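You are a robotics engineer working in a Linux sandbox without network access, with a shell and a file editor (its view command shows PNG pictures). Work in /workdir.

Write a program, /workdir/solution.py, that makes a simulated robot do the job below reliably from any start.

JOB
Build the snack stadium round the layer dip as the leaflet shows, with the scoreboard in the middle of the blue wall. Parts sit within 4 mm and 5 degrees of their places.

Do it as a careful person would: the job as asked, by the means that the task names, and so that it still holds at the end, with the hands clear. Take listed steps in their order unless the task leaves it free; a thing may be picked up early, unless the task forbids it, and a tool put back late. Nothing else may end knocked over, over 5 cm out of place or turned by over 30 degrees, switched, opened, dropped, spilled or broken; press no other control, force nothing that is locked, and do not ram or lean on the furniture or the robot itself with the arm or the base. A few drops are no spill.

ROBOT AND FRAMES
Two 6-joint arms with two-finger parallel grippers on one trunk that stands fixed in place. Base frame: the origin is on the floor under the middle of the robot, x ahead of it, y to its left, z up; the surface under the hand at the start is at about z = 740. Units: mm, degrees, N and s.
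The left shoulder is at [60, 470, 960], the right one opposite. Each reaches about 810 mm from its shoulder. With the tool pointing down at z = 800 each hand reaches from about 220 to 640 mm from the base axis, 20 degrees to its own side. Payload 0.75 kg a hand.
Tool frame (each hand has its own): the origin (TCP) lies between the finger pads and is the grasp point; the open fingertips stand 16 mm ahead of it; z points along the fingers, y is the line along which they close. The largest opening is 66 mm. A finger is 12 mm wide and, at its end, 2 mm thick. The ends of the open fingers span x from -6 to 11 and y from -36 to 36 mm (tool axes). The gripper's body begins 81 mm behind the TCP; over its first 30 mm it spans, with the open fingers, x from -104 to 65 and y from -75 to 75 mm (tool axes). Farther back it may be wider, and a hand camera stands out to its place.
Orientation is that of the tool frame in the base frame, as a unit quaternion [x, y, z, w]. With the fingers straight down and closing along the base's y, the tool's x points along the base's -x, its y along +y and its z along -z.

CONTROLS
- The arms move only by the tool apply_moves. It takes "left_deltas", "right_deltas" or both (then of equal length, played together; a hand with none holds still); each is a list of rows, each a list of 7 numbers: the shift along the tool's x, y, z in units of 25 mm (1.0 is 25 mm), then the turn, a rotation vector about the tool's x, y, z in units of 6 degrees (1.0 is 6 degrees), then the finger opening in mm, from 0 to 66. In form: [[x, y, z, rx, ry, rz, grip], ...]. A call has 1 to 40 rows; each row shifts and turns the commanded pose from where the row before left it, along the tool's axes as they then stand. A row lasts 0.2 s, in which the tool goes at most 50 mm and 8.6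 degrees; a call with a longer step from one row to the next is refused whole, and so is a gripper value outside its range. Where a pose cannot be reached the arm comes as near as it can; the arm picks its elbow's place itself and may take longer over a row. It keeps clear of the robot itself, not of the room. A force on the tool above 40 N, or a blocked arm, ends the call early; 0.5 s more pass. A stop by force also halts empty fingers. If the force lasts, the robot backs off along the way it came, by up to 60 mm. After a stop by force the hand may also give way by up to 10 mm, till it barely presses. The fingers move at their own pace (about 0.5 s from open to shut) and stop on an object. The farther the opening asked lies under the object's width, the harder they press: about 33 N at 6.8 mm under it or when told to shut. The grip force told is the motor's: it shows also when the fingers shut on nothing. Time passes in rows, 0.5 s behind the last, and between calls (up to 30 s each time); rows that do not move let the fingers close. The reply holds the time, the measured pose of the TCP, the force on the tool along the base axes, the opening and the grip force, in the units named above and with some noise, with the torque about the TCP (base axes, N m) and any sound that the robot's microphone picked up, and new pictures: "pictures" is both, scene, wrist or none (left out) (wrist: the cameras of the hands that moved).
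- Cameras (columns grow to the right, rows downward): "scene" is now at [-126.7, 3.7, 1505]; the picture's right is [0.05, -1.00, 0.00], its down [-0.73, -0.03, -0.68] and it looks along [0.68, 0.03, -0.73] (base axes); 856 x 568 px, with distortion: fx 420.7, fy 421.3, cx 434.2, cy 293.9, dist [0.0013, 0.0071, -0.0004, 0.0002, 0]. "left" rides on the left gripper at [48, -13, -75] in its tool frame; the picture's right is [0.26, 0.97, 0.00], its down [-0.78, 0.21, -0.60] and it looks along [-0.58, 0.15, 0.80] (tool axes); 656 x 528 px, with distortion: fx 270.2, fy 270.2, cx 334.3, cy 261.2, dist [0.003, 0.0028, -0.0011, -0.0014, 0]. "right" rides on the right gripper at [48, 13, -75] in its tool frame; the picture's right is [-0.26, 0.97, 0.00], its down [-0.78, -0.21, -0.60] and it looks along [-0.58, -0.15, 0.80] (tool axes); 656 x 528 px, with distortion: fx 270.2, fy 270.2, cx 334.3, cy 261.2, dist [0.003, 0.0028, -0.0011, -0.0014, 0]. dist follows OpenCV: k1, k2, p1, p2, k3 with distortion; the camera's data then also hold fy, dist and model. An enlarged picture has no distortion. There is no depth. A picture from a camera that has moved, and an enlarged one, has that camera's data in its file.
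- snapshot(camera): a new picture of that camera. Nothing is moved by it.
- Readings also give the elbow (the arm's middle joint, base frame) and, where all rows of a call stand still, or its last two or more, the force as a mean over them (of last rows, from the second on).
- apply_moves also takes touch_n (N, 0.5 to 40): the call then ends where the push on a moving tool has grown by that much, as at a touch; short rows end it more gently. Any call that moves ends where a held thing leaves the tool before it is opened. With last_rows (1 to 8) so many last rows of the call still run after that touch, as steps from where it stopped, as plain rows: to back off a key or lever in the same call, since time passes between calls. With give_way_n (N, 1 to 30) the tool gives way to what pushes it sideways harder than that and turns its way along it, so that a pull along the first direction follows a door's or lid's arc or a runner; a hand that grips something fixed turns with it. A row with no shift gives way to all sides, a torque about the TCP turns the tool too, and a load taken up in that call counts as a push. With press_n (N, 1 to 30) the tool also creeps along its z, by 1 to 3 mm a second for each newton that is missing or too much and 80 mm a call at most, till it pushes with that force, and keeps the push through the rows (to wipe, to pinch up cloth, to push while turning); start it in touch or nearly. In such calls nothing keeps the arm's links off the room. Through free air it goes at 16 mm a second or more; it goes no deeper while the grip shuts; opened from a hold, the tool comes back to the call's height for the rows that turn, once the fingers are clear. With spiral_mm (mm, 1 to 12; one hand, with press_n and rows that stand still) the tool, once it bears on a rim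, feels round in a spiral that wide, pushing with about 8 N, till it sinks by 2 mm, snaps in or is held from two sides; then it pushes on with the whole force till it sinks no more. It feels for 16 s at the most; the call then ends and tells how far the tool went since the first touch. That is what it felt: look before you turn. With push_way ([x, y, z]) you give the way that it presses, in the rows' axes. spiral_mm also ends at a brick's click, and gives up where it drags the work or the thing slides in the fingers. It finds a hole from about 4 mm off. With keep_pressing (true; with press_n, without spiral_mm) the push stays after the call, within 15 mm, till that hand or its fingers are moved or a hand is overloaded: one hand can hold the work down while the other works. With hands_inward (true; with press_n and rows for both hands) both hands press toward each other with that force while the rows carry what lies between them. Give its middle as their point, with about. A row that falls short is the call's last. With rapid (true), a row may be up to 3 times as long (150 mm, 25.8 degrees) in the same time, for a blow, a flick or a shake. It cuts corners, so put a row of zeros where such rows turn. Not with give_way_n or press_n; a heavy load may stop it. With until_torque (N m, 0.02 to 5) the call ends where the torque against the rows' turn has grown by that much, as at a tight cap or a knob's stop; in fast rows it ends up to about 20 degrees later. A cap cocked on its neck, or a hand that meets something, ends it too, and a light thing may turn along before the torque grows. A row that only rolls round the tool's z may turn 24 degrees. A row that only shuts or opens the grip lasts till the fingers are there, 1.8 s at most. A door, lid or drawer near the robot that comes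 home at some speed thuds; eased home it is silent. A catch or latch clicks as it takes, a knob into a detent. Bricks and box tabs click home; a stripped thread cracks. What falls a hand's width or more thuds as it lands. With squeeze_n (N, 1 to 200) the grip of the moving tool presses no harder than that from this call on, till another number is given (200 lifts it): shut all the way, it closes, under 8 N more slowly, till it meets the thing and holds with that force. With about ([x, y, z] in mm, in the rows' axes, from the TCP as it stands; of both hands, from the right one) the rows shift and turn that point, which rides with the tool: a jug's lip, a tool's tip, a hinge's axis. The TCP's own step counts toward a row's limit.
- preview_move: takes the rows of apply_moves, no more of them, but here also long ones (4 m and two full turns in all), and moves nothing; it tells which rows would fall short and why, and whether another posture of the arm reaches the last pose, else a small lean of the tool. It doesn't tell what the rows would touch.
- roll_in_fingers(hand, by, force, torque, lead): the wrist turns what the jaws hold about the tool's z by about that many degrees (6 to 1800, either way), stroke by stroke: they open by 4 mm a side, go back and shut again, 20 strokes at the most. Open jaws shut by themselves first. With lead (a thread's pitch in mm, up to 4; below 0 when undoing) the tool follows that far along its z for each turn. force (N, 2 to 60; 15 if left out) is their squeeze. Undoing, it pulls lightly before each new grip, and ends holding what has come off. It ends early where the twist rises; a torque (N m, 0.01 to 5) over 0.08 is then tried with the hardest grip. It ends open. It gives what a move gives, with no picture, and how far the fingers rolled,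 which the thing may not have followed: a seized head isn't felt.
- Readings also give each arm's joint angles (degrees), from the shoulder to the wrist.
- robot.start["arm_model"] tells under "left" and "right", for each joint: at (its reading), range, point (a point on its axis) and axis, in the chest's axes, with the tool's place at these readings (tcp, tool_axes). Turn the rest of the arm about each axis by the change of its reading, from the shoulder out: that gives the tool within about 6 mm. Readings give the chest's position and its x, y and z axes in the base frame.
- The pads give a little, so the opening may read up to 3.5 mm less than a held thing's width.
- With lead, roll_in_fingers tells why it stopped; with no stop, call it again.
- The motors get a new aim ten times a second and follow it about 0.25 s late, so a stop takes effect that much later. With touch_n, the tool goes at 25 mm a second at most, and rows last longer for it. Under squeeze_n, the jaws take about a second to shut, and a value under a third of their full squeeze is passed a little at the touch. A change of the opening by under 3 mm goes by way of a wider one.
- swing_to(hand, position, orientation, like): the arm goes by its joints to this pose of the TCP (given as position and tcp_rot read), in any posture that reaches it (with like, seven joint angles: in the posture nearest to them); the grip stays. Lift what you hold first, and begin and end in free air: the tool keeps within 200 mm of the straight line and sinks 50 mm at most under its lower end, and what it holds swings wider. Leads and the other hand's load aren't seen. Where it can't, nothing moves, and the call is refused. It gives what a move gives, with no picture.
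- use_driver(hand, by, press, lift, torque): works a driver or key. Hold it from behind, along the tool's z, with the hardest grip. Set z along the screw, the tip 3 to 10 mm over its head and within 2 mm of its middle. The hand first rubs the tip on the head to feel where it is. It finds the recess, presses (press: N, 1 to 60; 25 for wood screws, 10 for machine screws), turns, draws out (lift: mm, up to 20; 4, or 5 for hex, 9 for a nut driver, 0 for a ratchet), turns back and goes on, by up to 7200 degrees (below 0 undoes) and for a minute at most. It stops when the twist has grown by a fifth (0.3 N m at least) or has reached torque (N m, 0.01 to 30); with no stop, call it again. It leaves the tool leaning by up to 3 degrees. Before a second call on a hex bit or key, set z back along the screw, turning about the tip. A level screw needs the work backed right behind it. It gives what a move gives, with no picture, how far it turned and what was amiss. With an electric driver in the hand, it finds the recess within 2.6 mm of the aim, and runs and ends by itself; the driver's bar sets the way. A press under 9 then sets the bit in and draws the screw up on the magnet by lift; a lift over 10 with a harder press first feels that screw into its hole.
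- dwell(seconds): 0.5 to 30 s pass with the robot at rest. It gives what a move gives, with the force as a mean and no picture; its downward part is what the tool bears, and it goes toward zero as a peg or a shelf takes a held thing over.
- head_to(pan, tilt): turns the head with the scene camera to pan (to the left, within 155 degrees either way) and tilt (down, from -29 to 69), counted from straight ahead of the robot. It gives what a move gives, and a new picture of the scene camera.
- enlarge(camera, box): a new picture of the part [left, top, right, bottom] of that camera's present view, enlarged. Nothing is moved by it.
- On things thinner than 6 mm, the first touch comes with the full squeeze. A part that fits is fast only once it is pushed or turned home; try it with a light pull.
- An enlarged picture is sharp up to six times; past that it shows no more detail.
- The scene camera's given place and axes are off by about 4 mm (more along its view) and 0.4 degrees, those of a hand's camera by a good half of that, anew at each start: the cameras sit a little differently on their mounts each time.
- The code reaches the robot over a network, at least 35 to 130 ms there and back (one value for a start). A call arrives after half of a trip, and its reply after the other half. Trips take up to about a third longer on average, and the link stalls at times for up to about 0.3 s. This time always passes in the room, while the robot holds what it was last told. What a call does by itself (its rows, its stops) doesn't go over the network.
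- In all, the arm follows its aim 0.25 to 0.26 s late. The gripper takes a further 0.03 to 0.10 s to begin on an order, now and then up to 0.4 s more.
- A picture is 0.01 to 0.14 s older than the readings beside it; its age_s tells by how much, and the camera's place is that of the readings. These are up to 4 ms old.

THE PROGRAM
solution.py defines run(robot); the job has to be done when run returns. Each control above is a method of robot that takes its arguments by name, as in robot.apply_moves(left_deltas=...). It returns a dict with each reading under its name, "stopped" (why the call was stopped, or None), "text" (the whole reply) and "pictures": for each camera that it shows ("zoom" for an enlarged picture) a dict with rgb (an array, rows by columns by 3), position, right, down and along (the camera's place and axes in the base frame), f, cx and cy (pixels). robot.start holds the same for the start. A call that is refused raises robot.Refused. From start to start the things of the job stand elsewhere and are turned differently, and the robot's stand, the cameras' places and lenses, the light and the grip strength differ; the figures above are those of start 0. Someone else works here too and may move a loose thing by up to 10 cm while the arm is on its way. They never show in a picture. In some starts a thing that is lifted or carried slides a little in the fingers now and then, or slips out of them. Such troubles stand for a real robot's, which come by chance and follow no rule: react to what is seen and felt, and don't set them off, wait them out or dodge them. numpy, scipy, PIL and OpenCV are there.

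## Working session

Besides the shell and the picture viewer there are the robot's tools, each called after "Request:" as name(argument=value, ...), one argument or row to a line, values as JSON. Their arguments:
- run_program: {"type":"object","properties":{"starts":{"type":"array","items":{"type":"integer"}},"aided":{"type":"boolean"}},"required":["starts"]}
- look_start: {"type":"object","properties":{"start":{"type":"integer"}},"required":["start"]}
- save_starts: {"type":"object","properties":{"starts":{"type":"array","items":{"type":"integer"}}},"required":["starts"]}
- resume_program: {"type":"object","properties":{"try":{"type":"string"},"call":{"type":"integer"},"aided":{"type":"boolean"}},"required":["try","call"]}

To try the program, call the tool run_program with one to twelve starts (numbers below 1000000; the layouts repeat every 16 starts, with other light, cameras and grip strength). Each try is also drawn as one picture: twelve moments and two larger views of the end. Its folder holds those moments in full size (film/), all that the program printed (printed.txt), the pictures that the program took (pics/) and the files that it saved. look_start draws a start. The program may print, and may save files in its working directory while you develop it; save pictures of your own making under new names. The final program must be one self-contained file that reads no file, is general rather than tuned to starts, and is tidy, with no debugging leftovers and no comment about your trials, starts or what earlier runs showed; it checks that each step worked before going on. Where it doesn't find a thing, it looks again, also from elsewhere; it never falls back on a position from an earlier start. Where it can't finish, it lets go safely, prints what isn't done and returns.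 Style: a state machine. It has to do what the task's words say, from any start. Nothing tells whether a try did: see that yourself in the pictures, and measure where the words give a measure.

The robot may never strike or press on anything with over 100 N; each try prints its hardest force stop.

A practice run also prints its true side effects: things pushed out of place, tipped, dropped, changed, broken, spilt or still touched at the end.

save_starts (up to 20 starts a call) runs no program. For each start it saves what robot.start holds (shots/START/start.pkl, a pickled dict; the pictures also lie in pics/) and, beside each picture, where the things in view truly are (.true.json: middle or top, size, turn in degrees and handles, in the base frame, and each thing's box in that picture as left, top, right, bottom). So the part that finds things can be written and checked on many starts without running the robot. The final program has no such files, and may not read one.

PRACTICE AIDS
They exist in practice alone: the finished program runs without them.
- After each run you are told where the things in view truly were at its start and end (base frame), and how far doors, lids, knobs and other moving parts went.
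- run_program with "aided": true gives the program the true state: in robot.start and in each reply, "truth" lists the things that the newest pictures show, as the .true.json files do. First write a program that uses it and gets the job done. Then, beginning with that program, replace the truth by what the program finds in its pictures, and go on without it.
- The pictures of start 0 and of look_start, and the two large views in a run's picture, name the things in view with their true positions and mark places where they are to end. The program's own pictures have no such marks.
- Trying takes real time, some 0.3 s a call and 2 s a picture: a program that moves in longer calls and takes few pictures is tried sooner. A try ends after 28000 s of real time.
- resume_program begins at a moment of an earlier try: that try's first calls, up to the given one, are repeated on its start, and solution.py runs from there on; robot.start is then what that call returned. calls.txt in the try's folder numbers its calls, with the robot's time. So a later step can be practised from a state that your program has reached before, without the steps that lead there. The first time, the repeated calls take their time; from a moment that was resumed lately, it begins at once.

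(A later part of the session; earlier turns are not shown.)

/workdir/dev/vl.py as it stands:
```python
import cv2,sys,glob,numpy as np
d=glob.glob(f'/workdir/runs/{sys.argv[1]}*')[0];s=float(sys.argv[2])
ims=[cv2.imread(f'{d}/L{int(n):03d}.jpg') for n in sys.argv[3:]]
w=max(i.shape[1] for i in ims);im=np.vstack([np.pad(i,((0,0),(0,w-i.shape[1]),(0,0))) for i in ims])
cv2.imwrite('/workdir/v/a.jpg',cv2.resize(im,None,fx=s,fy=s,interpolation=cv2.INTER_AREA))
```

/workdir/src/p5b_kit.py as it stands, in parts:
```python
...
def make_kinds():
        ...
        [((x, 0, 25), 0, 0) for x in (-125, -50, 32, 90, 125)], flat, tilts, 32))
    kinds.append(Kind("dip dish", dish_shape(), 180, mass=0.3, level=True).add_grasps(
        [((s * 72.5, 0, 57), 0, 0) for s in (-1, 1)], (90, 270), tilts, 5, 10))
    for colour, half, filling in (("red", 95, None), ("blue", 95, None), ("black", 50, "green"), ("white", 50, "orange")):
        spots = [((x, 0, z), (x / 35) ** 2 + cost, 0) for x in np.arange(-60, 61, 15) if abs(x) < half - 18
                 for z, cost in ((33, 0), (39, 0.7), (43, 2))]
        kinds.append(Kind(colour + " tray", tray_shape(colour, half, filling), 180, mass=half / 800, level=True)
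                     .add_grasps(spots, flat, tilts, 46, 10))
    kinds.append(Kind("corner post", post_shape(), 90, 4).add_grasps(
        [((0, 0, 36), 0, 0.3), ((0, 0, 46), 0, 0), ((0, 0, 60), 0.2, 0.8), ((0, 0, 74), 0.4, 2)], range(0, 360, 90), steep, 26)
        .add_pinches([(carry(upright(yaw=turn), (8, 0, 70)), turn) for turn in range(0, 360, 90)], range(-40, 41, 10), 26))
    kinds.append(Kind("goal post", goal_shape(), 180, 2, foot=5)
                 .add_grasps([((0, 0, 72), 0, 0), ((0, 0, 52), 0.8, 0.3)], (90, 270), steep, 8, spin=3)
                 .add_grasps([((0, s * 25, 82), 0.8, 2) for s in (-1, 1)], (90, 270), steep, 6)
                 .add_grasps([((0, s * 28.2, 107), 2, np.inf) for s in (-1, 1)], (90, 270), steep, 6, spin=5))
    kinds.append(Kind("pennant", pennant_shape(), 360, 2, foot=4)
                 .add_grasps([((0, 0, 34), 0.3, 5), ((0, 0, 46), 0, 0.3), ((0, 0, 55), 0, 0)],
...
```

View /workdir/v/a.jpg

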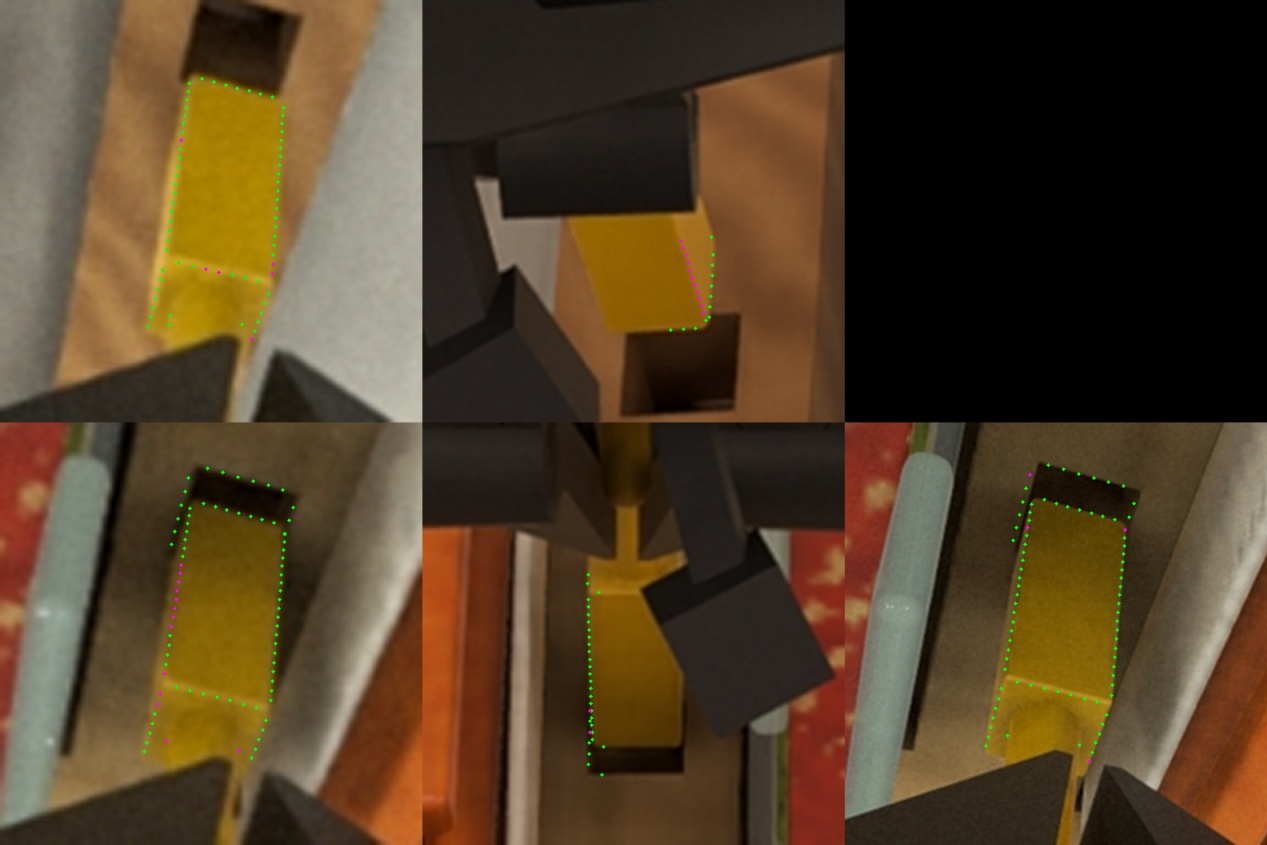

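```bash
cd /workdir; awk '/ERRAND white wall/{f=1} f' runs/020_start9/log.txt | grep -v " n0 S" | sed -E 's/c\[[^]]*\]//g; s/ +/ /g; s/\| base [^|]*//; s/corner po/P/g' | cut -c1-300 | head -84
```

```text
ERRAND white wall[499. 324.]->left white wall cpu5 l(0,0,50|h180 t10 o10z)1.0
 APPROACH call 384 t612 real 1263
 l n20 miss [ 0.1 2.4 2.2 -0.1 0. 0.4] F [1.1, -0.4, 4.4] 
 L71 x3 0.7s white wal 0.96x85/0.89x228 [ 0.5 0.2 -0.7 0. -0. -0.1] | l[ 0.1 1.2 -0.5]w16.2 
 GRASP call 388 t623 real 1277
 l n6 miss [-1.6 0.9 -0. 0.2 0.2 -0. ] F [0.0, 0.2, 3.7] 
 L72 x3 0.5s white wal 0.67x137/0.91x158 [ 0.4 -0.3 0.2 -0.1 -0.3 -0.2] | l[-0. -0.2 -0.6]w16.2 
 l n3 miss [-0.8 2. -0.7 0. -0.2 0.1] F [13.3, -5.0, -4.5] 
 l n3 miss [-2.7 -1.4 -1.2 0.2 0.3 -0.4] F [-9.4, 3.3, 1.8] 
 l n9 miss [-0.6 1.5 1.1 -0. -0.2 0. ] F [-9.5, 3.2, 4.2] 
 l n3 miss [-1.3 -0.8 -0.4 -0. -0.1 -0.4] F [-10.0, 4.3, 3.3] 
 l n3 miss [ 0.2 0.5 0.2 -0.1 -0.2 -0.2] F [-11.0, 3.5, 3.0] 
 LIFT call 397 t635 real 1291
 l n9 miss [ 0.4 -2.5 1.2 0. -0.2 -0.5] F [1.3, -0.7, -8.0] 
 L73 x3 0.7s white wal 0.88x67/0.68x180 [-0.4 0.1 -0.5 0.2 -0.2 0.2] | l[0.1 0.2 0.1]w5.0 
 ROUTE call 400 t637 real 1298
 route l(0,0,50|h180 t10 o16v)0.0 [490.4 87.2 761. ]
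 CARRY call 400 t637 real 1298
 l n17 miss [ 1. -2. -0.6 -0.2 0.1 -0.5] F [-12.8, 12.4, -2.7] 
 L74 x3 1.2s white wal 0.88x72/0.89x182 [-0.7 0.3 4.2 -0.5 -1.5 0.4] | P 0.00x0/0.92x260 [-0. 0.3 0. 0.2 0. 0.3] | P 0.92x21/0.63x236 [-0.2 -0.1 -0. -0.1 -0. 0.5] | l[-0.4 0.1 0. ]w5.0 ERR[ -2.3 2. 125.5 -0.4 1.5 -0.7] 
 ROUTE call 403 t642 real 1309
 route l(0,0,50|h180 t10 o16v)0.0 [490.3 87.3 761. ]
 CARRY call 403 t642 real 1309
 l n5 miss [ 2.6 1.3 -1.4 0.1 -0.3 0.2] F [0.0, 0.9, 1.9] 
 L75 x3 0.7s white wal 0.91x72/0.90x186 [ 0.2 -0. 1.1 0.2 0.4 -0.1] | P 0.00x0/0.92x260 [ 0. -0. -0. 0. 0. -0.1] | P 0.90x31/0.66x260 [-0.2 0.1 -0. -0.1 0.2 0.4] | l[-0.2 0. 0.3]w5.0 ERR[ -2.7 -1.4 127.7 0.1 0. 0.3] 
 l n8 miss [-1.5 -2.8 0.8 -0.1 -0.1 -0.2] F [-1.1, 1.4, 2.8] 
 L76 x3 0.7s white wal 0.89x71/0.95x180 [-0.3 0.3 0.7 -0.1 0.3 -0.2] | P 0.00x0/0.91x260 [-0.1 0.5 -0. 0.4 0.1 -0.1] | P 0.00x0/0.93x67 [-1.3 -0.7 -0.1 0.1 0.6 6. ] | l[-0.9 0.1 0.1]w5.0 ERR[ 0.8 3. 84. 0.1 -0.1 -0.2] 
 ALIGN call 409 t648 real 1324
 l n4 miss [ 1.3 -0.9 -0.8 -0.1 0. -0. ] F [19.7, -19.3, -1.5] h13.1 a1.69
 L77 x1 0.5s white wal 0.90x72/0.96x176 [ 0.4 -0.2 -0.9 -0. -0. 0.1] | P 0.00x0/0.92x260 [-0. 0.1 -0. 0.1 0. 0. ] | P 0.00x0/0.92x65 [-0. 0. 0. -0. 0.1 0.1] | l[0.1 0. 0. ]w5.0 ERR[-2.4 2.5 82.1 1. 1.1 -0.1] h17.4 a0.34
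 PECK call 414 t654 real 1336
 l n2 miss [ 0.7 -0.6 2.8 -0.3 -0.3 -0.1] F [-5.0, 4.7, 4.5] h-4.9 a0.62
 L78 x1 0.4s white wal 0.86x69/0.95x177 [ 2.1 0. -0.3 0. 2.5 -0. ] | P 0.00x0/0.94x260 [ 0.1 -0.8 -0.1 0.7 -0.2 0. ] | P 0.00x0/0.73x18 [ 0.3 0.5 0.1 -0.1 0.1 0.3] | l[-0. 0.2 -0.1]w5.0 ERR[ 1.7 -0.1 60.8 -0.2 -3. 0.1] h-0.3 a1.64
 l n2 miss [-0.2 -0. 0.3 -0.1 -0. 0. ] F [-10.3, 9.1, 1.2] h-7.4 a1.90
 L79 x1 0.2s white wal 0.88x74/0.94x176 [ 2.5 0.1 -0.2 -0. 3.9 -0.3] | P 0.00x0/0.95x260 [ 0.2 -1.3 -0.2 1. -0.4 -0. ] | P 0.00x0/0.99x5 [-0.5 -0.1 0. 0. -0. -0.7] | l[ 0.2 0. -0.1]w5.0 ERR[ 4.3 -0.9 52.1 -0.6 -7.6 0.4] h0.0 a3.53
 BACK_OFF call 420 t658 real 1347
 l n8 miss [ 0.6 -0.5 4.1 -0.2 -0.2 0.2] F [-1.7, 1.1, -6.8] h33.5 a9.29
 l n2 miss [ 0.2 -0.1 0.7 0. 0.1 -0. ] F [7.4, -6.8, -4.8] h40.6 a9.22
 L80 x1 0.4s white wal 0.91x71/0.96x180 [-0.2 -0.2 -0.1 0.1 0.2 0. ] | P 0.00x0/0.85x260 [-0.1 0.9 0.1 -0.7 0.7 0.2] | P 0.00x0/0.88x98 [-0.2 0.2 0. -0. 0.2 -0.2] | l[-0.1 0.1 0.1]w5.0 ERR[ 3.1 0.6 94.5 0.1 -7. 0.4] h41.2 a10.20
 ALIGN call 424 t661 real 1356
 l n14 miss [-0.8 -2.4 3.5 -0.4 -0.2 -0.4] F [17.5, -17.3, -0.7] h17.9 a1.79
 L81 x1 0.6s white wal 0.88x74/0.96x153 [ 0.8 0. -0.1 -0. 0. 0.2] | P 0.00x0/0.91x260 [-0.3 1.3 0.1 -0.8 -0.1 -0.2] | P 0.94x14/0.91x43 [-0. -0.3 -0. 0. 0.1 0.3] | l[-0.3 -0.2 0.2]w5.0 ERR[-1.5 2.5 85. 0.7 1.9 0.1] h21.7 a1.65
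 l n2 miss [ 0.4 -0.1 3.9 -0.2 -0.3 -0. ] F [-7.7, 6.8, 1.1] h22.6 a2.28
 L82 x1 0.5s white wal 0.89x74/0.93x153 [-0.8 -0. 0.1 -0. -0.3 0.1] | P 0.00x0/0.91x260 [-0.1 -0.1 -0. -0.2 0. 0.1] | P 0.86x15/0.92x40 [ 0.1 -0.2 -0. 0. 0. -0.2] | l[-0.2 -0.1 -0.1]w5.0 ERR[-3.6 2.6 84.2 0.2 2. -0.2] h21.2 a1.45
 L83 x1 0.4s white wal 0.89x71/0.92x153 [ 0.6 0.1 0. -0. 0.3 -0. ] | P 0.00x0/0.92x260 [ 0. 0.1 -0. 0. -0. -0.1] | P 0.87x9/0.94x38 [ 0. -0.2 -0. 0. 0. -0.2] | l[ 0.1 0.1 -0.1]w5.0 ERR[-2.8 2.2 83.8 0.1 1.6 -0.1] h19.9 a0.38
 PECK call 444 t694 real 1411
 l n2 miss [ 0.4 -0.9 1.6 -0.4 -0.2 -0.1] F [-0.1, 0.6, 5.7] h-7.6 a0.83
 L84 x1 0.2s white wal 0.85x75/0.87x151 [ 2.8 0.2 -0.9 -0.1 4. -0.1] | P 0.00x0/0.95x260 [ 0.3 -1.7 -0.2 0.7 -0.3 0.1] | P 0.00x0/0.00x0 [0. 0. 0. 0. 0. 0.] | l[ 0. -0.2 0.5]w5.0 ERR[ 2.1 -0.4 59. -1.3 -4.1 0.1] h0.0 a1.94
 l n2 miss [-0.7 0.3 -0. 0. 0.1 0.2] F [-8.9, 10.6, 1.4] h-7.4 a2.94
 L85 x1 0.3s white wal 0.88x73/0.93x149 [ 3.2 -0. -1.1 -0. 4.5 -0.4] | P 0.00x0/0.94x260 [ 0.5 -1.6 -0.2 1. -0.7 -0. ] | P 0.00x0/0.00x0 [0. 0. 0. 0. 0. 0.] | l[ 0.1 0.1 -0.4]w5.0 ERR[ 6. -2. 49.3 -1.8 -9.5 0.9] h0.9 a4.93
 BACK_OFF call 450 t697 real 1423
 l n9 miss [ 0.8 -0.9 0.1 -0.2 -0.2 0. ] F [2.3, -2.0, -8.1] h36.7 a10.43
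 l n2 miss [-0.6 -0.9 -0.2 -0. 0.3 -0.1] F [6.1, -5.8, -5.8] h47.0 a11.30
 L86 x1 0.4s white wal 0.89x73/0.94x153 [-0.4 0. -0. -0. 0.1 0.2] | P 0.00x0/0.84x260 [ 0. -0.1 -0.1 -0.2 1.2 0.2] | P 0.90x26/0.86x65 [-0.1 0.3 0. -0. 0.1 0.1] | l[ 0.1 0.3 -0.1]w5.0 ERR[ 3.6 0.4 97. -0.9 -8.8 0.2] h47.1 a10.61
 ALIGN call 454 t701 real 1432
 l n17 miss [ 0.9 -1.8 2.6 -0.4 -0. -0.1] F [12.4, -14.9, -2.4] h16.5 a1.10
 L87 x1 0.4s white wal 0.93x75/0.96x129 [ 0.5 -0.2 -0.4 0.2 -0.1 0.1] | P 0.00x0/0.83x260 [-0.1 -0.1 -0.1 0.1 0.2 -0. ] | P 0.96x40/0.91x9 [-0. -0.1 -0. 0. -0.1 -0.2] | l[-0.1 0.1 -0.1]w5.0 ERR[-1.6 2.7 80.5 1.1 1.1 -0.2] h15.7 a0.50
 PECK call 458 t708 real 1443
 l n2 miss [-0.2 0.5 1.5 -0.1 -0.1 0. ] F [-3.3, 4.5, 3.9] h-5.9 a0.97
 L88 x1 0.3s white wal 0.85x78/0.92x126 [ 2.3 0.1 -1.1 -0. 3.4 -0.1] | P 0.00x0/0.94x260 [-0.3 1.7 0.2 -0.7 -0.6 -0.3] | P 0.98x7/0.00x0 [ 0. 0. 0. -0. 0. 0.1] | l[-0.1 -0.2 0.2]w5.0 ERR[ 5.7 0. 60.1 -0.3 -3.9 0.3] h0.7 a6.15
 l n2 miss [-0.6 0.1 0.6 -0.1 0.1 0.2] F [-5.6, 6.1, 4.1] h-6.9 a7.12
 L89 x2 0.7s white wal 0.79x75/0.96x120 [ 2.8 0.2 -1. -0.1 4.6 -0.3] | P 0.00x0/0.93x260 [ 0.4 -1.4 -0.2 1.2 -0.7 0.2] | P 0.00x0/0.00x0 [0. 0. 0. 0. 0. 0.] | l[ 0.2 0.1 -0.2]w5.0 ERR[ 9. -1.3 50.4 -0.8 -9.2 0.9] h1.4 a8.51
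 BACK_OFF call 464 t711 real 1454
 l n8 miss [-1.1 0. 0.8 -0.3 0.1 -0.1] F [1.7, -1.2, -8.3] h37.0 a16.03
 l n2 miss [ 0.8 -0.7 2.8 -0.1 -0.2 0.1] F [1.0, -1.3, -8.4] h49.2 a15.30
 L90 x1 0.3s white wal 0.86x75/0.88x121 [-1.2 -0.3 -0.2 0.1 -0.4 0.3] | P 0.00x0/0.81x260 [-0.1 0.6 0. -0.3 1.3 -0.1] | P 0.84x73/0.99x48 [-0. 0.3 0. -0. -0.3 -0.1] | l[0.2 0. 0.1]w5.0 ERR[ 7.1 1.1 100.8 0.3 -8. -0. ] h49.4 a13.53
 ALIGN call 468 t715 real 1464
 l n15 miss [-0.1 -0.6 0.4 -0.2 -0.1 -0.3] F [12.7, -14.9, -2.6] h14.3 a0.75
 L91 x1 0.3s white wal 0.84x77/0.94x107 [ 1.1 0.1 -0.3 0. 0.2 0.1] | P 0.00x0/0.81x260 [-0.1 -0.3 -0.1 0.1 0.1 0.1] | P 0.97x71/0.00x0 [ 0.1 -0.1 -0. 0. -0.2 -0.1] | l[-0.4 -0.3 -0.1]w5.0 ERR[ 0. 1.9 79.2 0.9 0.8 -0.2] h13.8 a0.82
 L92 x1 0.3s white wal 0.89x76/0.89x105 [-0.1 0. 0.3 0.1 -0.1 -0. ] | P 0.00x0/0.82x260 [-0.1 -0.1 -0.1 0.1 0.1 0.1] | P 0.97x75/0.00x0 [-0. 0.2 0. -0. -0.1 -0.2] | l[ 0. -0.1 -0.2]w5.0 ERR[-1.3 2.2 81.1 1.1 1.3 -0.1] h16.6 a0.51
 PECK call 476 t726 real 1484
 l n2 miss [ 0.3 -0.6 1.6 -0.3 -0.1 0.1] F [-3.5, 5.6, 2.9] h-6.7 a0.66
 L93 x2 1.0s white wal 0.76x77/0.94x102 [ 2.4 0.1 -1.5 0. 3.8 -0. ] | P 0.00x0/0.87x260 [-0. 0.3 -0.1 0.2 -0.3 -0.1] | P 0.82x56/0.00x0 [ 0.2 0.2 0.1 -0. 0.1 -0.3] | l[-0.1 -0.1 -0.2]w5.0 ERR[ 4.4 -0.7 59.7 -0.2 -3.9 0.3] h0.4 a3.46
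 l n2 miss [ 0.2 -0.6 3.1 -0.4 -0.3 0.1] F [-1.3, 3.1, 4.1] h-5.2 a3.44
 L94 x3 0.8s white wal 0.66x68/0.90x97 [-1.4 -0.1 -0.6 -0.4 0.4 0.1] | P 0.00x0/0.93x260 [-0.3 1.1 0.1 -0. -0.4 0.2] | P 0.84x39/0.00x0 [ 0.2 -0. 0. -0. 0. -0. ] | l[0.7 0.4 0.4]w5.0 ERR[ 4.4 -1.4 54.5 -0.7 -4.8 0.7] h-3.1 a2.60
 PUSH call 482 t730 real 1497
 l n8 miss [ 1.7 0.6 1. -0.1 -0.1 0.5] F [3.1, -3.2, 4.8] h-25.5 a7.47
 l n5 miss [ 2.6 -0.3 7.9 -0.3 -0.6 0.4] F [-1.0, 2.1, 10.2] h-31.6 a10.97
 L95 x3 1.4s white wal 0.44x67/0.62x59 [ 2.6 1.8 0.9 -1.4 1.6 1.7] | P 0.00x0/0.95x260 [ 0.1 0.1 -0. 0. 0.1 -0.3] | P 0.71x26/0.56x8 [ 0.7 0.5 0. -0.2 0.5 -2.1] | l[ 0.2 0.4 -0.5]w5.0 ERR[-0.8 -2.1 31.5 -1.9 -1.1 0.1] h-33.3 a9.48
 l n6 miss [ 7.8 -1.5 17.6 -0.8 -1.5 0. ] F [2.5, -3.0, 15.9] h-33.3 a19.30
 L96 x3 1.4s white wal 1.00x35/0.95x52 [ 8.3 -1.3 -12. 0.7 18.5 -1.3] | P 0.00x0/0.90x260 [-0. 1.6 0.2 -2.1 1.4 -0.3] | P 0.99x17/0.83x61 [ 0.7 1.1 0.4 -1. 1. -0.6] | l[-0.3 -0.5 0.1]w5.0 ERR[ 9.2 1.5 34.6 2.2 -16.8 -0.2] h0.1 a8.27
 BACK_OFF call 489 t738 real 1519
 l n13 miss [-3.4 -3.6 -0.1 -0.4 -0. -0.6] F [0.1, 0.5, -8.3] h64.8 a17.16
 l n2 miss [ 0.3 -0.4 1.2 0.1 0.2 0.1] F [2.6, -2.4, -9.0] h76.9 a17.25
```

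```bash
cd /workdir; awk '/ERRAND white wall/{f=1} f' runs/020_start9/log.txt | grep -v " n0 S" | sed -E 's/c\[[^]]*\]//g; s/ +/ /g; s/\| base [^|]*//; s/\| corner po[^|]*//g' | cut -c1-200 | tail -n +85 | head -50;  python3 dev/vl.py 020_start9 0.55 88 99 107
```

```text
 L97 x3 0.8s white wal 0.99x50/0.90x70 [-0.5 -0.7 0.4 0.7 0. -0.6] | l[-0.1 -0.1 -0. ]w5.0 ERR[ 9.9 9.4 112.8 4.2 -16.2 -0.8] h77.3 a18.50
 ALIGN call 493 t743 real 1531
 l n30 miss [ 0.3 -0.9 0.4 -0. 0.2 -0.3] F [2.0, -1.6, 2.9] h13.6 a0.82
 L98 x3 0.8s white wal 0.94x51/0.94x38 [ 2. 0.1 -1.2 0. 1. -0.4] | l[-0.1 0.5 -0.3]w5.0 ERR[-2.3 2.6 77.1 1.6 -0.5 0.3] h11.2 a0.55
 PECK call 497 t753 real 1548
 l n2 miss [-1. 0.7 0.6 -0.1 0. -0.1] F [1.1, -2.1, 3.9] h-3.4 a1.79
 L99 x3 0.9s white wal 0.97x47/0.99x19 [ 0.7 0.2 0.2 -0.2 0.3 0.1] | l[ 0.1 -0.6 0.2]w5.0 ERR[ 0.8 -0.4 59.8 -0.1 -1.9 0.2] h-3.6 a1.35
 PUSH call 500 t755 real 1555
 l n5 miss [ 0.1 0.7 0.2 -0.4 0. -0. ] F [2.1, -2.0, 3.6] h-22.3 a4.45
 l n5 miss [-0.5 -0.1 2. -0.3 -0. 0.2] F [-5.6, 9.6, 6.3] h-36.0 a6.73
 l n6 miss [ 6.2 -2.5 19.5 -1.5 -1.5 0.2] F [-9.5, 11.0, 21.1] h-30.6 a15.94
 L100 x3 0.8s white wal 0.97x50/0.97x29 [-0. 0.9 -0.5 -0.5 0.3 0.4] | l[ 0.2 -0.1 -0.3]w5.0 ERR[-7.5 0.7 33.3 0.9 1.3 0.4] h-31.0 a14.34
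 l n5 miss [ 3.4 1.3 7.8 -0.3 -0.6 0.5] F [5.7, -7.8, -5.7] h-37.3 a12.29
 L101 x3 0.9s white wal 0.89x53/0.98x28 [-0.2 -0.9 -1.5 0.6 1.9 -0.3] | l[0.5 0.1 0. ]w5.0 ERR[-5.1 0.3 29.5 0.9 -1.1 0.3] h-35.4 a11.45
 BACK_OFF call 508 t765 real 1579
 l n9 miss [ 3.3 -0.1 22.4 -1.5 -1.3 0.2] F [2.4, -2.4, -8.8] h26.5 a6.16
 l n2 miss [ 1.1 -1.2 14. -1.2 -0.9 0. ] F [-1.0, 2.1, -0.9] h27.6 a6.48
 L102 x3 1.0s white wal 0.92x39/0.95x57 [-1.2 -0.5 -0.6 -0.4 0.2 -0.6] | l[-0.4 0.3 -0.6]w5.0 ERR[-9.7 1.8 94.3 2.6 0.2 0.7] h27.7 a7.31
 ALIGN call 512 t769 real 1590
 l n6 miss [ 0.9 -2. 13.3 -1. -1. -0.1] F [4.2, -4.3, 0.9] h32.2 a0.61
 l n2 miss [ 0.6 -0.6 12.2 -0.9 -0.6 0. ] F [-0.5, 3.4, 2.4] h31.0 a0.80
 l n2 miss [ 0.3 -0.6 7.3 -0.6 -0.4 0. ] F [-1.4, 1.7, 3.9] h25.2 a0.99
 l n2 miss [ 0.4 -0.9 5. -0.4 -0.4 -0.2] F [-0.7, 1.3, 2.5] h22.3 a0.86
 L103 x1 0.3s white wal 0.98x41/0.98x49 [-0.5 -0.3 -0.1 0.3 -0.1 -0.2] | l[ 0.1 0.4 -0.4]w5.0 ERR[-3. 5.3 85.9 1.4 1.5 -0.1] h22.1 a1.34
 L104 x3 0.7s white wal 0.97x43/0.97x57 [ 1.1 0.3 1.1 0.1 -1. 0.3] | l[-0.8 -0.2 0.3]w5.0 ERR[-1.8 6.5 77.9 2.9 0.5 0.4] h12.4 a1.84
 l n2 miss [ 0.7 -0.7 10.5 -0.6 -0.7 -0. ] F [2.9, -2.6, -6.7] h25.9 a1.31
 l n2 miss [ 0.4 -1. 3.4 -0.6 -0.2 0. ] F [-3.9, 7.7, 2.5] h17.8 a1.15
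 l n2 miss [ 0.4 -0.9 7.1 -0.6 -0.4 -0. ] F [4.7, -7.5, -7.7] h26.6 a1.01
 l n2 miss [ 0.6 -0.7 5.8 -0.5 -0.4 -0.1] F [-2.6, 3.3, 2.6] h23.5 a0.81
 l n2 miss [-0.1 0.1 0.3 0.1 0. -0.1] F [5.7, -8.0, -7.1] h23.3 a1.01
 L105 x1 0.2s white wal 0.95x46/0.97x104 [ 0.4 0.1 0.8 -0. -0.8 0.4] | l[-0.2 0. -0. ]w5.0 ERR[-3.7 5.8 83.5 7.5 -2.2 0.9] h20.6 a5.01
 l n23 miss [-1.3 -2.8 1.5 -0.4 -0.1 -0.5] F [6.6, -7.7, -4.5] h102.4 a25.11
 l n3 miss [ 0.1 -1.7 3.5 -0.1 -0.2 -0.3] F [-6.9, 8.7, -1.0] h104.1 a23.53
 l n2 miss [ 1.4 0.2 7.7 -0.7 -0.5 0.4] F [-0.5, -0.2, 2.8] h29.9 a22.55
 l n2 miss [ 0.1 -0.6 0.5 0.1 -0.1 -0.3] F [0.8, -2.8, -6.9] h45.7 a7.82
 l n2 miss [ 0.1 0.4 2.3 -0.1 -0. 0.1] F [-5.6, 5.6, 2.2] h38.9 a3.76
 PECK call 558 t850 real 1711
 l n2 miss [ 1.6 -1.6 7.7 -0.4 -0.8 -0.3] F [-0.3, -0.9, 6.0] h3.3 a4.22
 L106 x3 1.3s white wal 0.98x42/0.88x80 [-1.8 -0.6 0.4 -0.3 0.1 -1. ] | l[-0. 0. 0.2]w5.0 ERR[-0.4 3.9 50. 9.9 -8.1 1.4] h0.1 a13.84
 BACK_OFF call 561 t851 real 1718
 l n58 miss [ 4.4 -1.6 4. -0.3 -0.6 0.8] F [-11.6, 10.8, -11.8] h402.6 a43.93
 l n2 miss [ 0.5 0.2 -5.2 0.6 0.5 -0.4] F [-11.7, 11.1, -2.2] h112.8 a45.40
 L107 x3 1.0s white wal 1.00x25/0.57x41 [ 2.5 -4. -0.7 5.2 -1.6 -1.6] | l[ 0. -0.7 -0.4]w5.0 ERR[ 11.8 -40.2 80.3 1.8 -30.8 11.9] h110.4 a59.24
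 ALIGN call 566 t866 real 1745
>>> ALIGN: the left arm cannot reach that far
 RECOVER call 566 t866 real 1745
 L108 x3 0.2s white wal 0.20x22/0.43x82 [0. 0. 0. 0. 0. 0.] | l[0. 0. 0.]w5.0 
>>> RECOVER: the left arm cannot reach that far
 RECOVER call 570 t870 real 1753
>>> RECOVER: the left arm cannot reach that far
```

View /workdir/v/a.jpg

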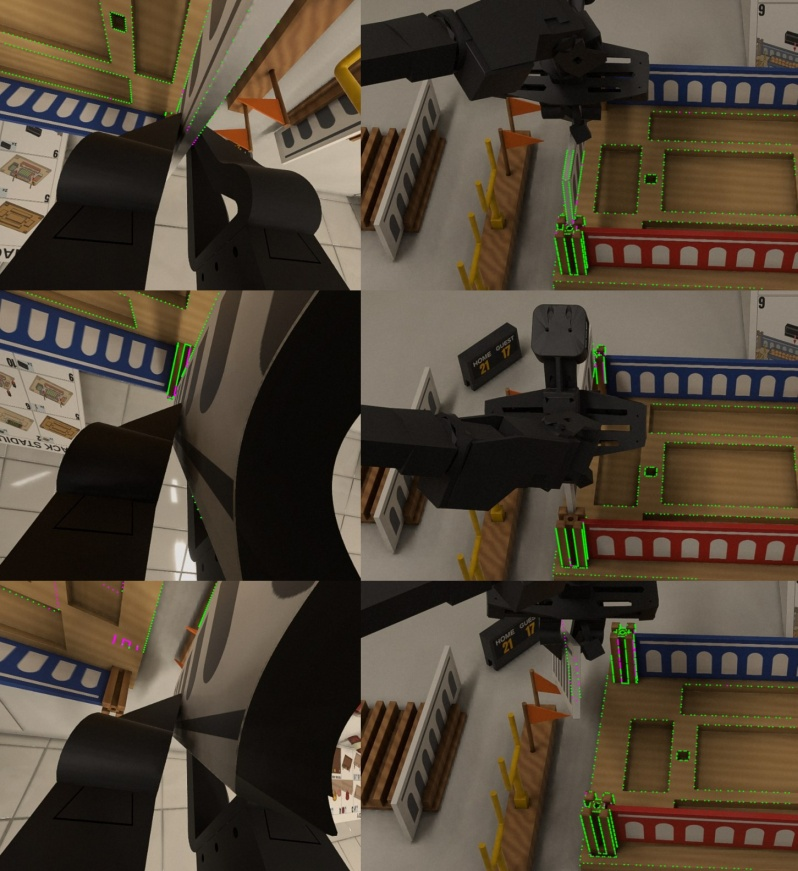

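```bash
cd /workdir; grep -h "^>>>" runs/0{10,11,12,13,14,15,16,17,18,19,20}*/log.txt 2>/dev/null | grep -v placed | sed -E 's/(left|right) arm/arm/' | cut -c1-110 | sort | uniq -c | sort -rn | head -20; cat src/p7_motion.py src/p7b_planner.py src/p7c_foreman.py
```

```text
     15 >>> RECOVER: the arm cannot reach that far
      8 >>> ROUTE: there is no way on for the scoreboard
      5 >>> CHOOSE: no pennant can be brought to its place
      5 >>> CARRY: the arm cannot reach that far
      3 >>> ALIGN: the arm cannot reach that far
      2 >>> ALIGN: the goal post does not show where it should be
      1 >>> The stadium is built.
      1 >>> RELEASE: the goal post does not sit in its place
      1 >>> Not done: left goal post, right goal post, far left corner post, far right corner post, near left corner p
      1 >>> Not done: dip dish, blue tray, red tray, white tray, black tray, left goal post, right goal post, far left
      1 >>> Not done: blue tray, red tray, white tray, black tray, left goal post, right goal post, far left corner po
      1 >>> LIFT: the arm stopped: stopped in row 9 (right hand): the held thing left the tool; the commanded pose is 
      1 >>> GRASP: the fingers do not get round the red wall
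      1 >>> GRASP: the fingers do not get round the corner post
      1 >>> GRASP: the arm cannot reach that far
      1 >>> CARRY: the blue tray does not show where it should be
# ---------------------------------------------------------------------------
# Travel: clear paths through free air
# ---------------------------------------------------------------------------

TRAVEL_GAP = 14.0


class Pilot:
    """Takes an arm, and what it holds, up over all parts and down to a pose."""

    def __init__(self, world, arm):
        self.arm, self.cargo, self.headroom = arm, world.cargo(arm), world.headroom
        self.bodies = [(hand_boxes(max(arm.grip, arm.width), arm.side), np.eye(4))]
        if self.cargo:
            self.bodies.append((self.cargo.shape.solid, self.cargo.place))
        self.things = Solids(world.things([self.cargo]) + world.other(arm).solids())
        self.room = Solids(world.room())

    def lowest(self, tool):
        return min(lowest(boxes, tool @ place) for boxes, place in self.bodies)

    def levelled(self, tool):
        if not (self.cargo and self.cargo.kind.level):
            return tool
        up = (tool @ self.cargo.place)[:3, 2]
        return nudged(tool, np.r_[0, 0, 0, unit(np.cross(up, Z)) * np.arccos(np.clip(up[2], -1, 1))])

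    def climb(self, tool):
        """Poses from this one up to the headroom."""
        rise = max(0.0, self.headroom - self.lowest(tool))
        return [self.arm.eased(shifted(tool, Z * h), 0.6 * h) for h in np.linspace(0, rise, int(np.ceil(rise / 15)) + 1)]

    def cruise(self, tools):
        """Joint angles from pose to pose, kept level and above the headroom."""
        corners = np.array([self.arm.angles_for(tool) for tool in tools])
        if not np.isfinite(corners).all():
            return corners
        path = [corners[0]]
        for a, b in zip(corners, corners[1:]):
            for q in np.linspace(a, b, int(np.abs(b - a).max() / (3 * DEG)) + 2)[1:]:
                tool = self.levelled(self.arm.pose_at(q))
                rise = max(0.0, self.headroom - self.lowest(tool))
                plain = rise < 0.1 and not (self.cargo and self.cargo.kind.level)
                path.append(q if plain else self.arm.angles_for(self.arm.eased(shifted(tool, Z * rise))))

    def gap(self, path):
        """The least gap along a path; minus infinity if the arm cannot follow it."""
        if not np.isfinite(path).all() or np.abs(np.diff(path, axis=0)).max(initial=0) > 30 * DEG:
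            return -np.inf
        tools = np.array([self.arm.pose_at(q) for q in path])
        boxes, places = zip(*(self.arm.link_solids(q)[0] for q in path))
        return min(self.things.gap(boxes[0], np.array(places)).min(),
                   *(solids.gap(boxes, tools @ place).min() for solids in (self.things, self.room) for boxes, place in self.bodies))

    def detours(self, tool):
        return [[], [self.arm.eased(shifted(tool, Z * 90))], [self.arm.eased(shifted(tool, -80 * tool[:3, 2]))]]

    def way_down(self, tool):
        path = np.array([self.arm.reach(step) for step in self.climb(tool)[::-1]])
        if self.gap(path) < 0:
            raise Setback(f"the way down is not clear for the {self.arm.hand} arm")
        return path

    def path_to(self, tool):
        up, down = self.climb(self.arm.world), self.climb(tool)[::-1]
        rising, sinking = np.array([self.arm.reach(step) for step in up]), self.way_down(tool)
        hub = self.arm.eased(self.levelled(pose((400, 380 * self.arm.side, 1080), tool_turn(-20 * self.arm.side, 25))))
        wanted = min(TRAVEL_GAP, self.gap(rising[-1:]) - 1, self.gap(sinking[:1]) - 1)
        best_gap, best = -np.inf, None
        for middle, first, last in itertools.product(([], [hub]), self.detours(up[-1]), self.detours(down[0])):
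            path = self.cruise([up[-1], *first, *middle, *last, down[0]])
            gap = self.gap(path)
            if gap > best_gap:
                best_gap, best = gap, path
            if gap >= wanted:
                break
        if best_gap < min(4.0, wanted):
            raise Setback(f"no clear path for the {self.arm.hand} arm")
        return [*rising[1:], *best[1:], *sinking]

    def sink(self, tool):
        self.arm.swing(self.way_down(tool), 0.3)

    def go(self, tool):
        self.arm.swing(self.path_to(tool), 0.7 if self.cargo else 1.0)


# ---------------------------------------------------------------------------
# Planning: which hand takes a part, by which grasp, and where the other takes it over
# ---------------------------------------------------------------------------

LEAST_GAP = 1.5
PLAYS = (8.0, 5.0, 3.0, 2.0)
WAY_OUT = np.array([0.0, 12, 26, 45, 70])
LIFT = 12.0
HANDOVER_COST = 10.0
GOOD_ENOUGH = 0.7
HANDOVER_SPOTS = np.array([(x, y, 0.0) for x in (350, 430) for y in (-90, 0, 90)])
LEVEL_TURNS = turn_about(2, np.arange(0, 360, 10) * DEG)
ANY_TURNS = np.array([turn_about(2, yaw * DEG) @ turn_about(1, lean * DEG) @ turn_about(2, spin)
                      for lean, count in ((0, 1), (25, 6), (50, 8), (75, 12), (100, 12), (125, 8))
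                      for spin in np.arange(count) * 2 * np.pi / count for yaw in range(0, 360, 20)])


def closeness(gap):
    """The cost of passing things at this gap."""
    return np.where(gap < LEAST_GAP, np.inf, (np.maximum(8 - gap, 0) / 3) ** 2)


@dataclass
class Move:
    """A hand takes or leaves a part at a pose, with this opening, coming or going along this way."""
    cost: float = np.inf
    arm: Arm = None
    grasp: Grasp = None
    place: np.ndarray = None
    opening: float = WIDEST
    way: np.ndarray = None

    @property
    def tool(self):
        return self.place @ self.grasp.tool

    def backed(self, distance):
        return shifted(self.tool, self.way * distance)


def cheapest(moves):
    return min(moves, key=lambda move: move.cost, default=Move())


def rate_moves(arm, shape, grasps, place, obstacles, rise):
    """For each grasp, the best move at a pose of the part, which also has to rise from there."""
    moves = [Move() for _ in grasps]
    tools = place @ np.array([grasp.tool for grasp in grasps])
    effort = np.maximum(arm.strain(tools), arm.strain(shifted_each(tools, Z * rise)))
    effort[lowest(body_boxes(arm.side), tools) < TABLE + 25] = np.inf
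    others, everything = Solids(obstacles), Solids([*obstacles, (shape.solid, place)])
    for width in {grasp.width for grasp in grasps}:
        live = np.flatnonzero(np.isfinite(effort) & [grasp.width == width for grasp in grasps])
        shut = hand_boxes(width, arm.side)
        live = live[others.gap(shut, tools[live]) >= LEAST_GAP]
        rising = least_gap(others, shut, tools[live], Z, np.linspace(0, rise, 4))
        for play, ways in itertools.product(PLAYS, (np.tile(Z, (len(live), 1)), -tools[live, :3, 2])):
            opening = min(width + 2 * play, WIDEST)
            gaps = np.minimum(rising, least_gap(everything, hand_boxes(opening, arm.side), tools[live], ways, WAY_OUT))
            costs = closeness(gaps) + np.maximum(effort[live], arm.strain(shifted_each(tools[live], ways * 45)))
            for index, cost, way in zip(live, costs, ways):
                if cost < moves[index].cost:
                    moves[index] = Move(cost, arm, grasps[index], place, opening, way)
    return moves


def shifted_each(tools, shifts):
    result = tools.copy()
    result[:, :3, 3] += shifts
    return result


def least_gap(solids, boxes, tools, ways, distances):
    return np.min([solids.gap(boxes, shifted_each(tools, ways * distance)) for distance in distances], axis=0)


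class Planner:
    """The cheapest ways for the parts of one kind into one seat."""

    def __init__(self, world, seat, obstacles):
        self.world, self.seat, self.kind, self.obstacles = world, seat, seat.kind, obstacles
        self.puts = {arm: self.rate_puts(arm, self.kind.grasps) for arm in world.arms}
        self.holding = np.array([grasp.holding for grasp in self.kind.grasps])
        self.finish = {arm: np.array([move.cost for move in self.puts[arm]]) for arm in world.arms}

    def rate_puts(self, arm, grasps):
        goal = self.seat.goal(self.world.base)
        options = [rate_moves(arm, self.kind.shape, grasps, goal @ upright(yaw=yaw), self.obstacles, self.seat.depth + LIFT)
                   for yaw in range(0, 360, self.kind.period)]
        return [replace(move, cost=move.cost + grasp.guiding) for grasp, move in zip(grasps, map(cheapest, zip(*options)))]

    def least_costs(self, arm, passes):
        """For each grasp, a lower bound on the cost from holding the part to having it seated."""
        onward = HANDOVER_COST + self.least_costs(self.world.other(arm), passes - 1).min() if passes else np.inf
        return self.holding + np.minimum(self.finish[arm], onward)

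    def take(self, part, passes, limit=np.inf):
        """The best way to pick a part up, with the cost of all that follows."""
        options = []
        for arm in self.world.arms:
            moves = rate_moves(arm, part.shape, self.kind.grasps, part.world, self.obstacles, part.rise)
            options += [(move.cost + part.misgivings(move) + bound, move, put)
                        for move, bound, put in zip(moves, self.least_costs(arm, passes), self.puts[arm]) if move.arm]
        best = Move()
        for bound, move, put in sorted(options, key=lambda option: option[0])[:80]:
            limit = min(limit, best.cost - GOOD_ENOUGH)
            if bound >= limit:
                break
            spent = move.cost + part.misgivings(move) + move.grasp.holding
            rest = self.onward(move.arm, move.grasp, put, passes, limit - spent)
            best = cheapest([best, replace(move, cost=spent + rest.cost)])
        return best

    def onward(self, giver, held, put, passes, limit=np.inf):
        """From a hold: to put the part in its seat, or the other hand's move to take it over."""
        if not passes:
            return put
        best, taker = put, self.world.other(giver)
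        bounds = HANDOVER_COST + self.least_costs(taker, passes - 1)
        live = np.flatnonzero(bounds < min(best.cost, limit))
        crowding = self.crowding(giver, held, taker, [self.kind.grasps[index] for index in live])
        for bound, index, crowded in sorted(zip(bounds[live] + crowding, live, crowding))[:30 // passes ** 2]:
            if bound >= min(best.cost, limit):
                break
            move = self.meeting(giver, held, taker, self.kind.grasps[index])
            spent = HANDOVER_COST + crowded + move.cost + self.holding[index]
            if spent < min(best.cost, limit):
                rest = self.onward(taker, move.grasp, self.puts[taker][index], passes - 1, min(best.cost, limit) - spent)
                best = cheapest([best, replace(move, cost=spent + rest.cost)])
        return best

    def crowding(self, giver, held, taker, grasps):
        """The cost of both hands being on the part, while one comes and the other goes."""
        if not grasps:
            return np.zeros(0)
        tools = np.array([grasp.tool for grasp in grasps])
        staying = Solids([(hand_boxes(held.width, giver.side), held.tool)])
        coming = least_gap(staying, hand_boxes(max(grasp.width for grasp in grasps) + 2 * PLAYS[0], taker.side),
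                           tools, -tools[:, :3, 2], WAY_OUT)
        going = Solids([(hand_boxes(held.width + 2 * PLAYS[0], giver.side), held.tool @ pose(-Z * way)) for way in WAY_OUT])
        return closeness(np.minimum(coming, going.gap(hand_boxes(min(grasp.width for grasp in grasps), taker.side), tools)) - 2)

    def meeting(self, giver, held, taker, grasp):
        """The best pose of the part in the air between the two hands."""
        turns = LEVEL_TURNS if self.kind.level else ANY_TURNS
        turns = turns[(turns @ (grasp.tool - held.tool)[:3, 2])[:, 1] * giver.side > 0.6]
        places = np.tile(np.eye(4), (len(turns), len(HANDOVER_SPOTS), 1, 1))
        places[..., :3, :3] = turns[:, None]
        places[..., :3, 3] = HANDOVER_SPOTS - (turns @ (held.tool + grasp.tool)[:3, 3] / 2)[:, None]
        places = places.reshape(-1, 4, 4)
        if not len(places):
            return Move()
        hand = hand_boxes(WIDEST)
        places[:, 2, 3] += self.world.headroom + 3 - np.min(
            [lowest(hand, places @ held.tool), lowest(hand, places @ grasp.tool), lowest(self.kind.shape.solid, places)], axis=0)
        costs = giver.strain(places @ held.tool) + (1 - places[:, 2, 2]) + np.maximum(
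            taker.strain(places @ grasp.tool), taker.strain(places @ grasp.tool @ pose(-Z * WAY_OUT[-1])))
        costs += np.maximum(giver.strain(places @ held.tool @ pose(-Z * WAY_OUT[-1])) - 1, 0)
        place = places[np.argmin(costs)]
        return Move(costs.min(), taker, grasp, place, min(grasp.width + 2 * PLAYS[0], WIDEST), -(place @ grasp.tool)[:3, 2])


# ---------------------------------------------------------------------------
# Errands: what to do next, so that every part and every seat is within reach
# ---------------------------------------------------------------------------

EASY = 5.0
PULLS = (24.0, 43.0)
SPARE_SPOTS = np.array([(x, y, 0.0) for x in range(250, 581, 15) for y in range(-500, 651, 25)])


@dataclass
class Errand:
    """A part to be taken by a move, and then seated, dragged to an end pose, or else put aside."""
    part: Part
    move: Move
    seat: Seat = None
    planner: Planner = None
    passes: int = 0
    end: np.ndarray = None
    turn: np.ndarray = None
    held: Grasp = None
    misses: int = 0


def dragged(part, point, pull):
    """Where a flat part ends when it is pulled over the table by one of its points."""
    lever = carry(part.world, point) * (1, 1, 0) - part.world[:3, 3] * (1, 1, 0)
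    size = 0.27 * np.linalg.norm(np.ptp(part.shape.bounds, axis=0)[:2])
    turn = np.cross(lever, pull) / (size ** 2 + lever @ lever)
    return nudged(part.world, np.r_[pull - np.cross(turn, lever), turn])


class Foreman:
    def __init__(self, world):
        self.world = world
        self.reserved = []
        self.base_plan = None
        self.prepared = False

    def next_errand(self, seat):
        """An errand on the way to filling a seat, or None if there is no way."""
        errand = None if self.prepared else self.base_errand() or self.stranded_errand()
        self.prepared = errand is None
        if errand:
            return errand
        world = self.world
        planners = {part: Planner(world, seat, world.obstacles([part])) for part in world.free(seat.kind)}
        if seat.kind.pinches:
            errand = self.delivery(planners, 0, 2 * EASY)
            for part in sorted(planners, key=lambda part: (part.shifts, abs(part.world[1, 3] - world.base.world[1, 3]))):
                errand = errand or self.fetching(part)
        return errand or self.delivery(planners, 1) or self.delivery(planners, 2)

    def delivery(self, planners, passes, limit=np.inf):
        """The cheapest errand that takes one of some parts to the seat, with so many handovers at most."""
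        best = None
        for part, planner in planners.items():
            move = planner.take(part, passes, limit)
            if move.cost < limit:
                best, limit = Errand(part, move, planner.seat, planner, passes), move.cost
        return best

    def foreseen(self, seat):
        """What will stand about when a seat's turn comes, less the free parts of its own kind."""
        world = self.world
        earlier = world.seats[:world.seats.index(seat)]
        used = [part for part in world.known if any(part.kind is other.kind for other in (*earlier, seat))]
        return world.obstacles(used) + [(other.kind.shape.solid, other.goal(world.base)) for other in earlier]

    def last_seat(self, kind):
        return [seat for seat in self.world.seats if seat.kind is kind][-1]

    @property
    def small_parts(self):
        return [part for part in self.world.known if part.kind.pinches and part.on is None]

    # Bringing the far seats within reach

    def awkwardness(self, place, limit=np.inf):
        """How hard the far seats would be to fill if the base stood at this place."""
        world, total = self.world, 0.0
        for seat in reversed([seat for seat in world.seats if seat.place[1, 3] > 0]):
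            built = [(other.kind.shape.solid, place @ other.place) for other in world.seats[:world.seats.index(seat)]]
            moved = replace(seat, place=inverse(world.base.world) @ place @ seat.place)
            planner = Planner(world, moved, world.room() + built + [(world.base.shape.solid, place)])
            total += np.clip(min(planner.least_costs(arm, 0).min() for arm in world.arms) - EASY, 0, 100)
            if total >= limit:
                break
        return total

    def plan_base(self):
        """The grasps and the end pose for drawing the base nearer, if that is worth while."""
        world, base = self.world, self.world.base
        others = Solids(world.things([base, *self.small_parts]))
        best, plan = self.awkwardness(base.world) - EASY, ()
        for pull, x in itertools.product(PULLS, (0, 60, -60)):
            grasps = [grasp for grasp in base.kind.grasps if grasp.tool[0, 3] == x]
            end = dragged(base, grasps[0].tool[:3, 3], -pull * X)
            if best > 0 and others.gap(base.shape.solid, end)[0] > 4:
                cost = self.awkwardness(end, best)
                if cost < best:
                    best, plan = cost - 1, (grasps, end)
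        return plan

    def base_errand(self):
        if self.base_plan is None:
            self.base_plan = self.plan_base()
        return self.handling(self.world.base, *self.base_plan) if self.base_plan and not self.world.base.shifts else None

    # Bringing the far parts within reach

    def stranded_errand(self):
        """Fetch a part that the growing stadium would cut off."""
        for part in sorted(self.small_parts, key=lambda part: part.place[0, 3]):
            seat = self.last_seat(part.kind)
            later = self.grip(part, part.kind.grasps, self.foreseen(seat))
            errand = later.cost > EASY and self.fetching(part)
            if errand:
                return errand
        return None

    def fetching(self, part, depth=0):
        """Put a small part aside, after drawing the holder back if it is in the hand's way."""
        world, holder = self.world, self.world.holder
        if part not in self.small_parts or part.shifts > 1 or depth > 2:
            return None
        grasps = part.kind.grasps + part.kind.pinches
        best, end = self.grip(part, grasps, world.obstacles(self.small_parts)).cost, None
        if holder.place is not None and not holder.shifts:
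            group = [holder, *world.riders(holder)]
            for pull in PULLS:
                shift = -pull * holder.world[:3, 0] * np.sign(holder.world[0, 0])
                moved = [(other.shape.solid, shifted(other.world, shift)) for other in group]
                cost = self.grip(part, grasps, world.obstacles(self.small_parts + group) + moved).cost if best > EASY else best
                if cost < best - 3:
                    best, end = cost, shifted(holder.world, shift)
        return end is not None and self.handling(holder, holder.kind.grasps, end, depth) or self.handling(part, grasps, None, depth)

    def grip(self, part, grasps, obstacles, end=None):
        """The best move to take a part, or to drag it to an end pose and leave it there."""
        moves = []
        for arm in self.world.arms:
            taking = rate_moves(arm, part.shape, grasps, part.world, obstacles, part.rise * (end is None))
            leaving = taking if end is None else rate_moves(arm, part.shape, grasps, end, obstacles, 0)
            moves += [replace(move, cost=max(move.cost, last.cost) + move.grasp.holding + part.misgivings(move))
                      for move, last in zip(taking, leaving) if move.arm]
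        return cheapest(moves)

    def handling(self, part, grasps, end=None, depth=0):
        """The errand to drag a part or put it aside, or one that first clears the way for that."""
        world = self.world
        small = [other for other in self.small_parts if other is not part]
        ideal, actual = (self.grip(part, grasps, world.obstacles([part, *away]), end) for away in (small, []))
        if not ideal.arm:
            return None
        places = [part.world] if end is None else [part.world, end]
        swept = [(hand_boxes(ideal.opening, ideal.arm.side), replace(ideal, place=place).backed(distance))
                 for place in places for distance in WAY_OUT]
        run_over = [] if end is None else [other for other in small if Solids(solids_of([other])).gap(part.shape.solid, end)[0] < 8]
        if not run_over and actual.cost <= ideal.cost + 2:
            return Errand(part, actual, end=end)
        self.reserved += swept + [(part.shape.solid, places[-1])]
        nearest = min(run_over or small, key=lambda other: Solids(swept).gap(other.shape.solid, other.world)[0])
        return self.fetching(nearest, depth + 1) or (Errand(part, actual, end=end) if actual.arm and not run_over else None)

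    def spare_move(self, part, arm, held):
        """Where a hand can leave a part on the table so that it is easy to take on to its seat."""
        world = self.world
        seat = next(seat for seat in world.seats if seat.part is None)
        seat, detour = (seat, 3 * EASY) if seat.kind is part.kind else (self.last_seat(part.kind), 3 * EASY / part.kind.count)
        radius = np.abs(part.shape.bounds[:, :2]).max()
        spots = SPARE_SPOTS[world.bare(SPARE_SPOTS, 0.5 * radius + 12)]
        places = shifted(upright(z=TABLE), spots)[:, None] @ np.array([upright(yaw=yaw) for yaw in range(0, 360, 15)])
        gaps = Solids(world.things([part]) + self.reserved).gap(part.shape.solid, places)
        room = Solids(world.obstacles([part])).gap(hand_boxes(held.width + 2 * PLAYS[1], arm.side), places @ held.tool)
        crowding = (closeness((gaps - 8) / 2) + closeness(room)).reshape(places.shape[:2])
        planner = Planner(world, seat, self.foreseen(seat))
        bounds = {taker: planner.holding + np.minimum(planner.finish[taker], detour) for taker in world.arms}
        wanted = {taker: np.argsort(bounds[taker])[:24] for taker in world.arms}
        bounds = {taker: bounds[taker][wanted[taker]] for taker in world.arms}
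        costs = crowding + arm.strain(places @ held.tool) + np.min(
            [taker.strain(places @ part.kind.grasps[index].tool) + bound
             for taker in world.arms for index, bound in zip(wanted[taker], bounds[taker])], axis=0).clip(max=50)
        options = [(row, column) for row in range(len(spots)) for column in np.argsort(costs[row])[:4]]
        best = Move()
        for option in sorted(options, key=costs.__getitem__)[:200]:
            if costs[option] >= best.cost - GOOD_ENOUGH:
                break
            place = places[option]
            move = rate_moves(arm, part.shape, [held], place, world.obstacles([part]), LIFT)[0]
            if move.arm:
                obstacles = planner.obstacles + solids_of([other for other in world.free(part.kind) if other is not part])
                again = min(taking.cost + bound for taker in world.arms for taking, bound in zip(rate_moves(
                    taker, part.shape, [part.kind.grasps[index] for index in wanted[taker]], place, obstacles, part.rise), bounds[taker]))
                best = cheapest([best, replace(move, cost=move.cost + crowding[option] + min(again, 50))])
        return best
```

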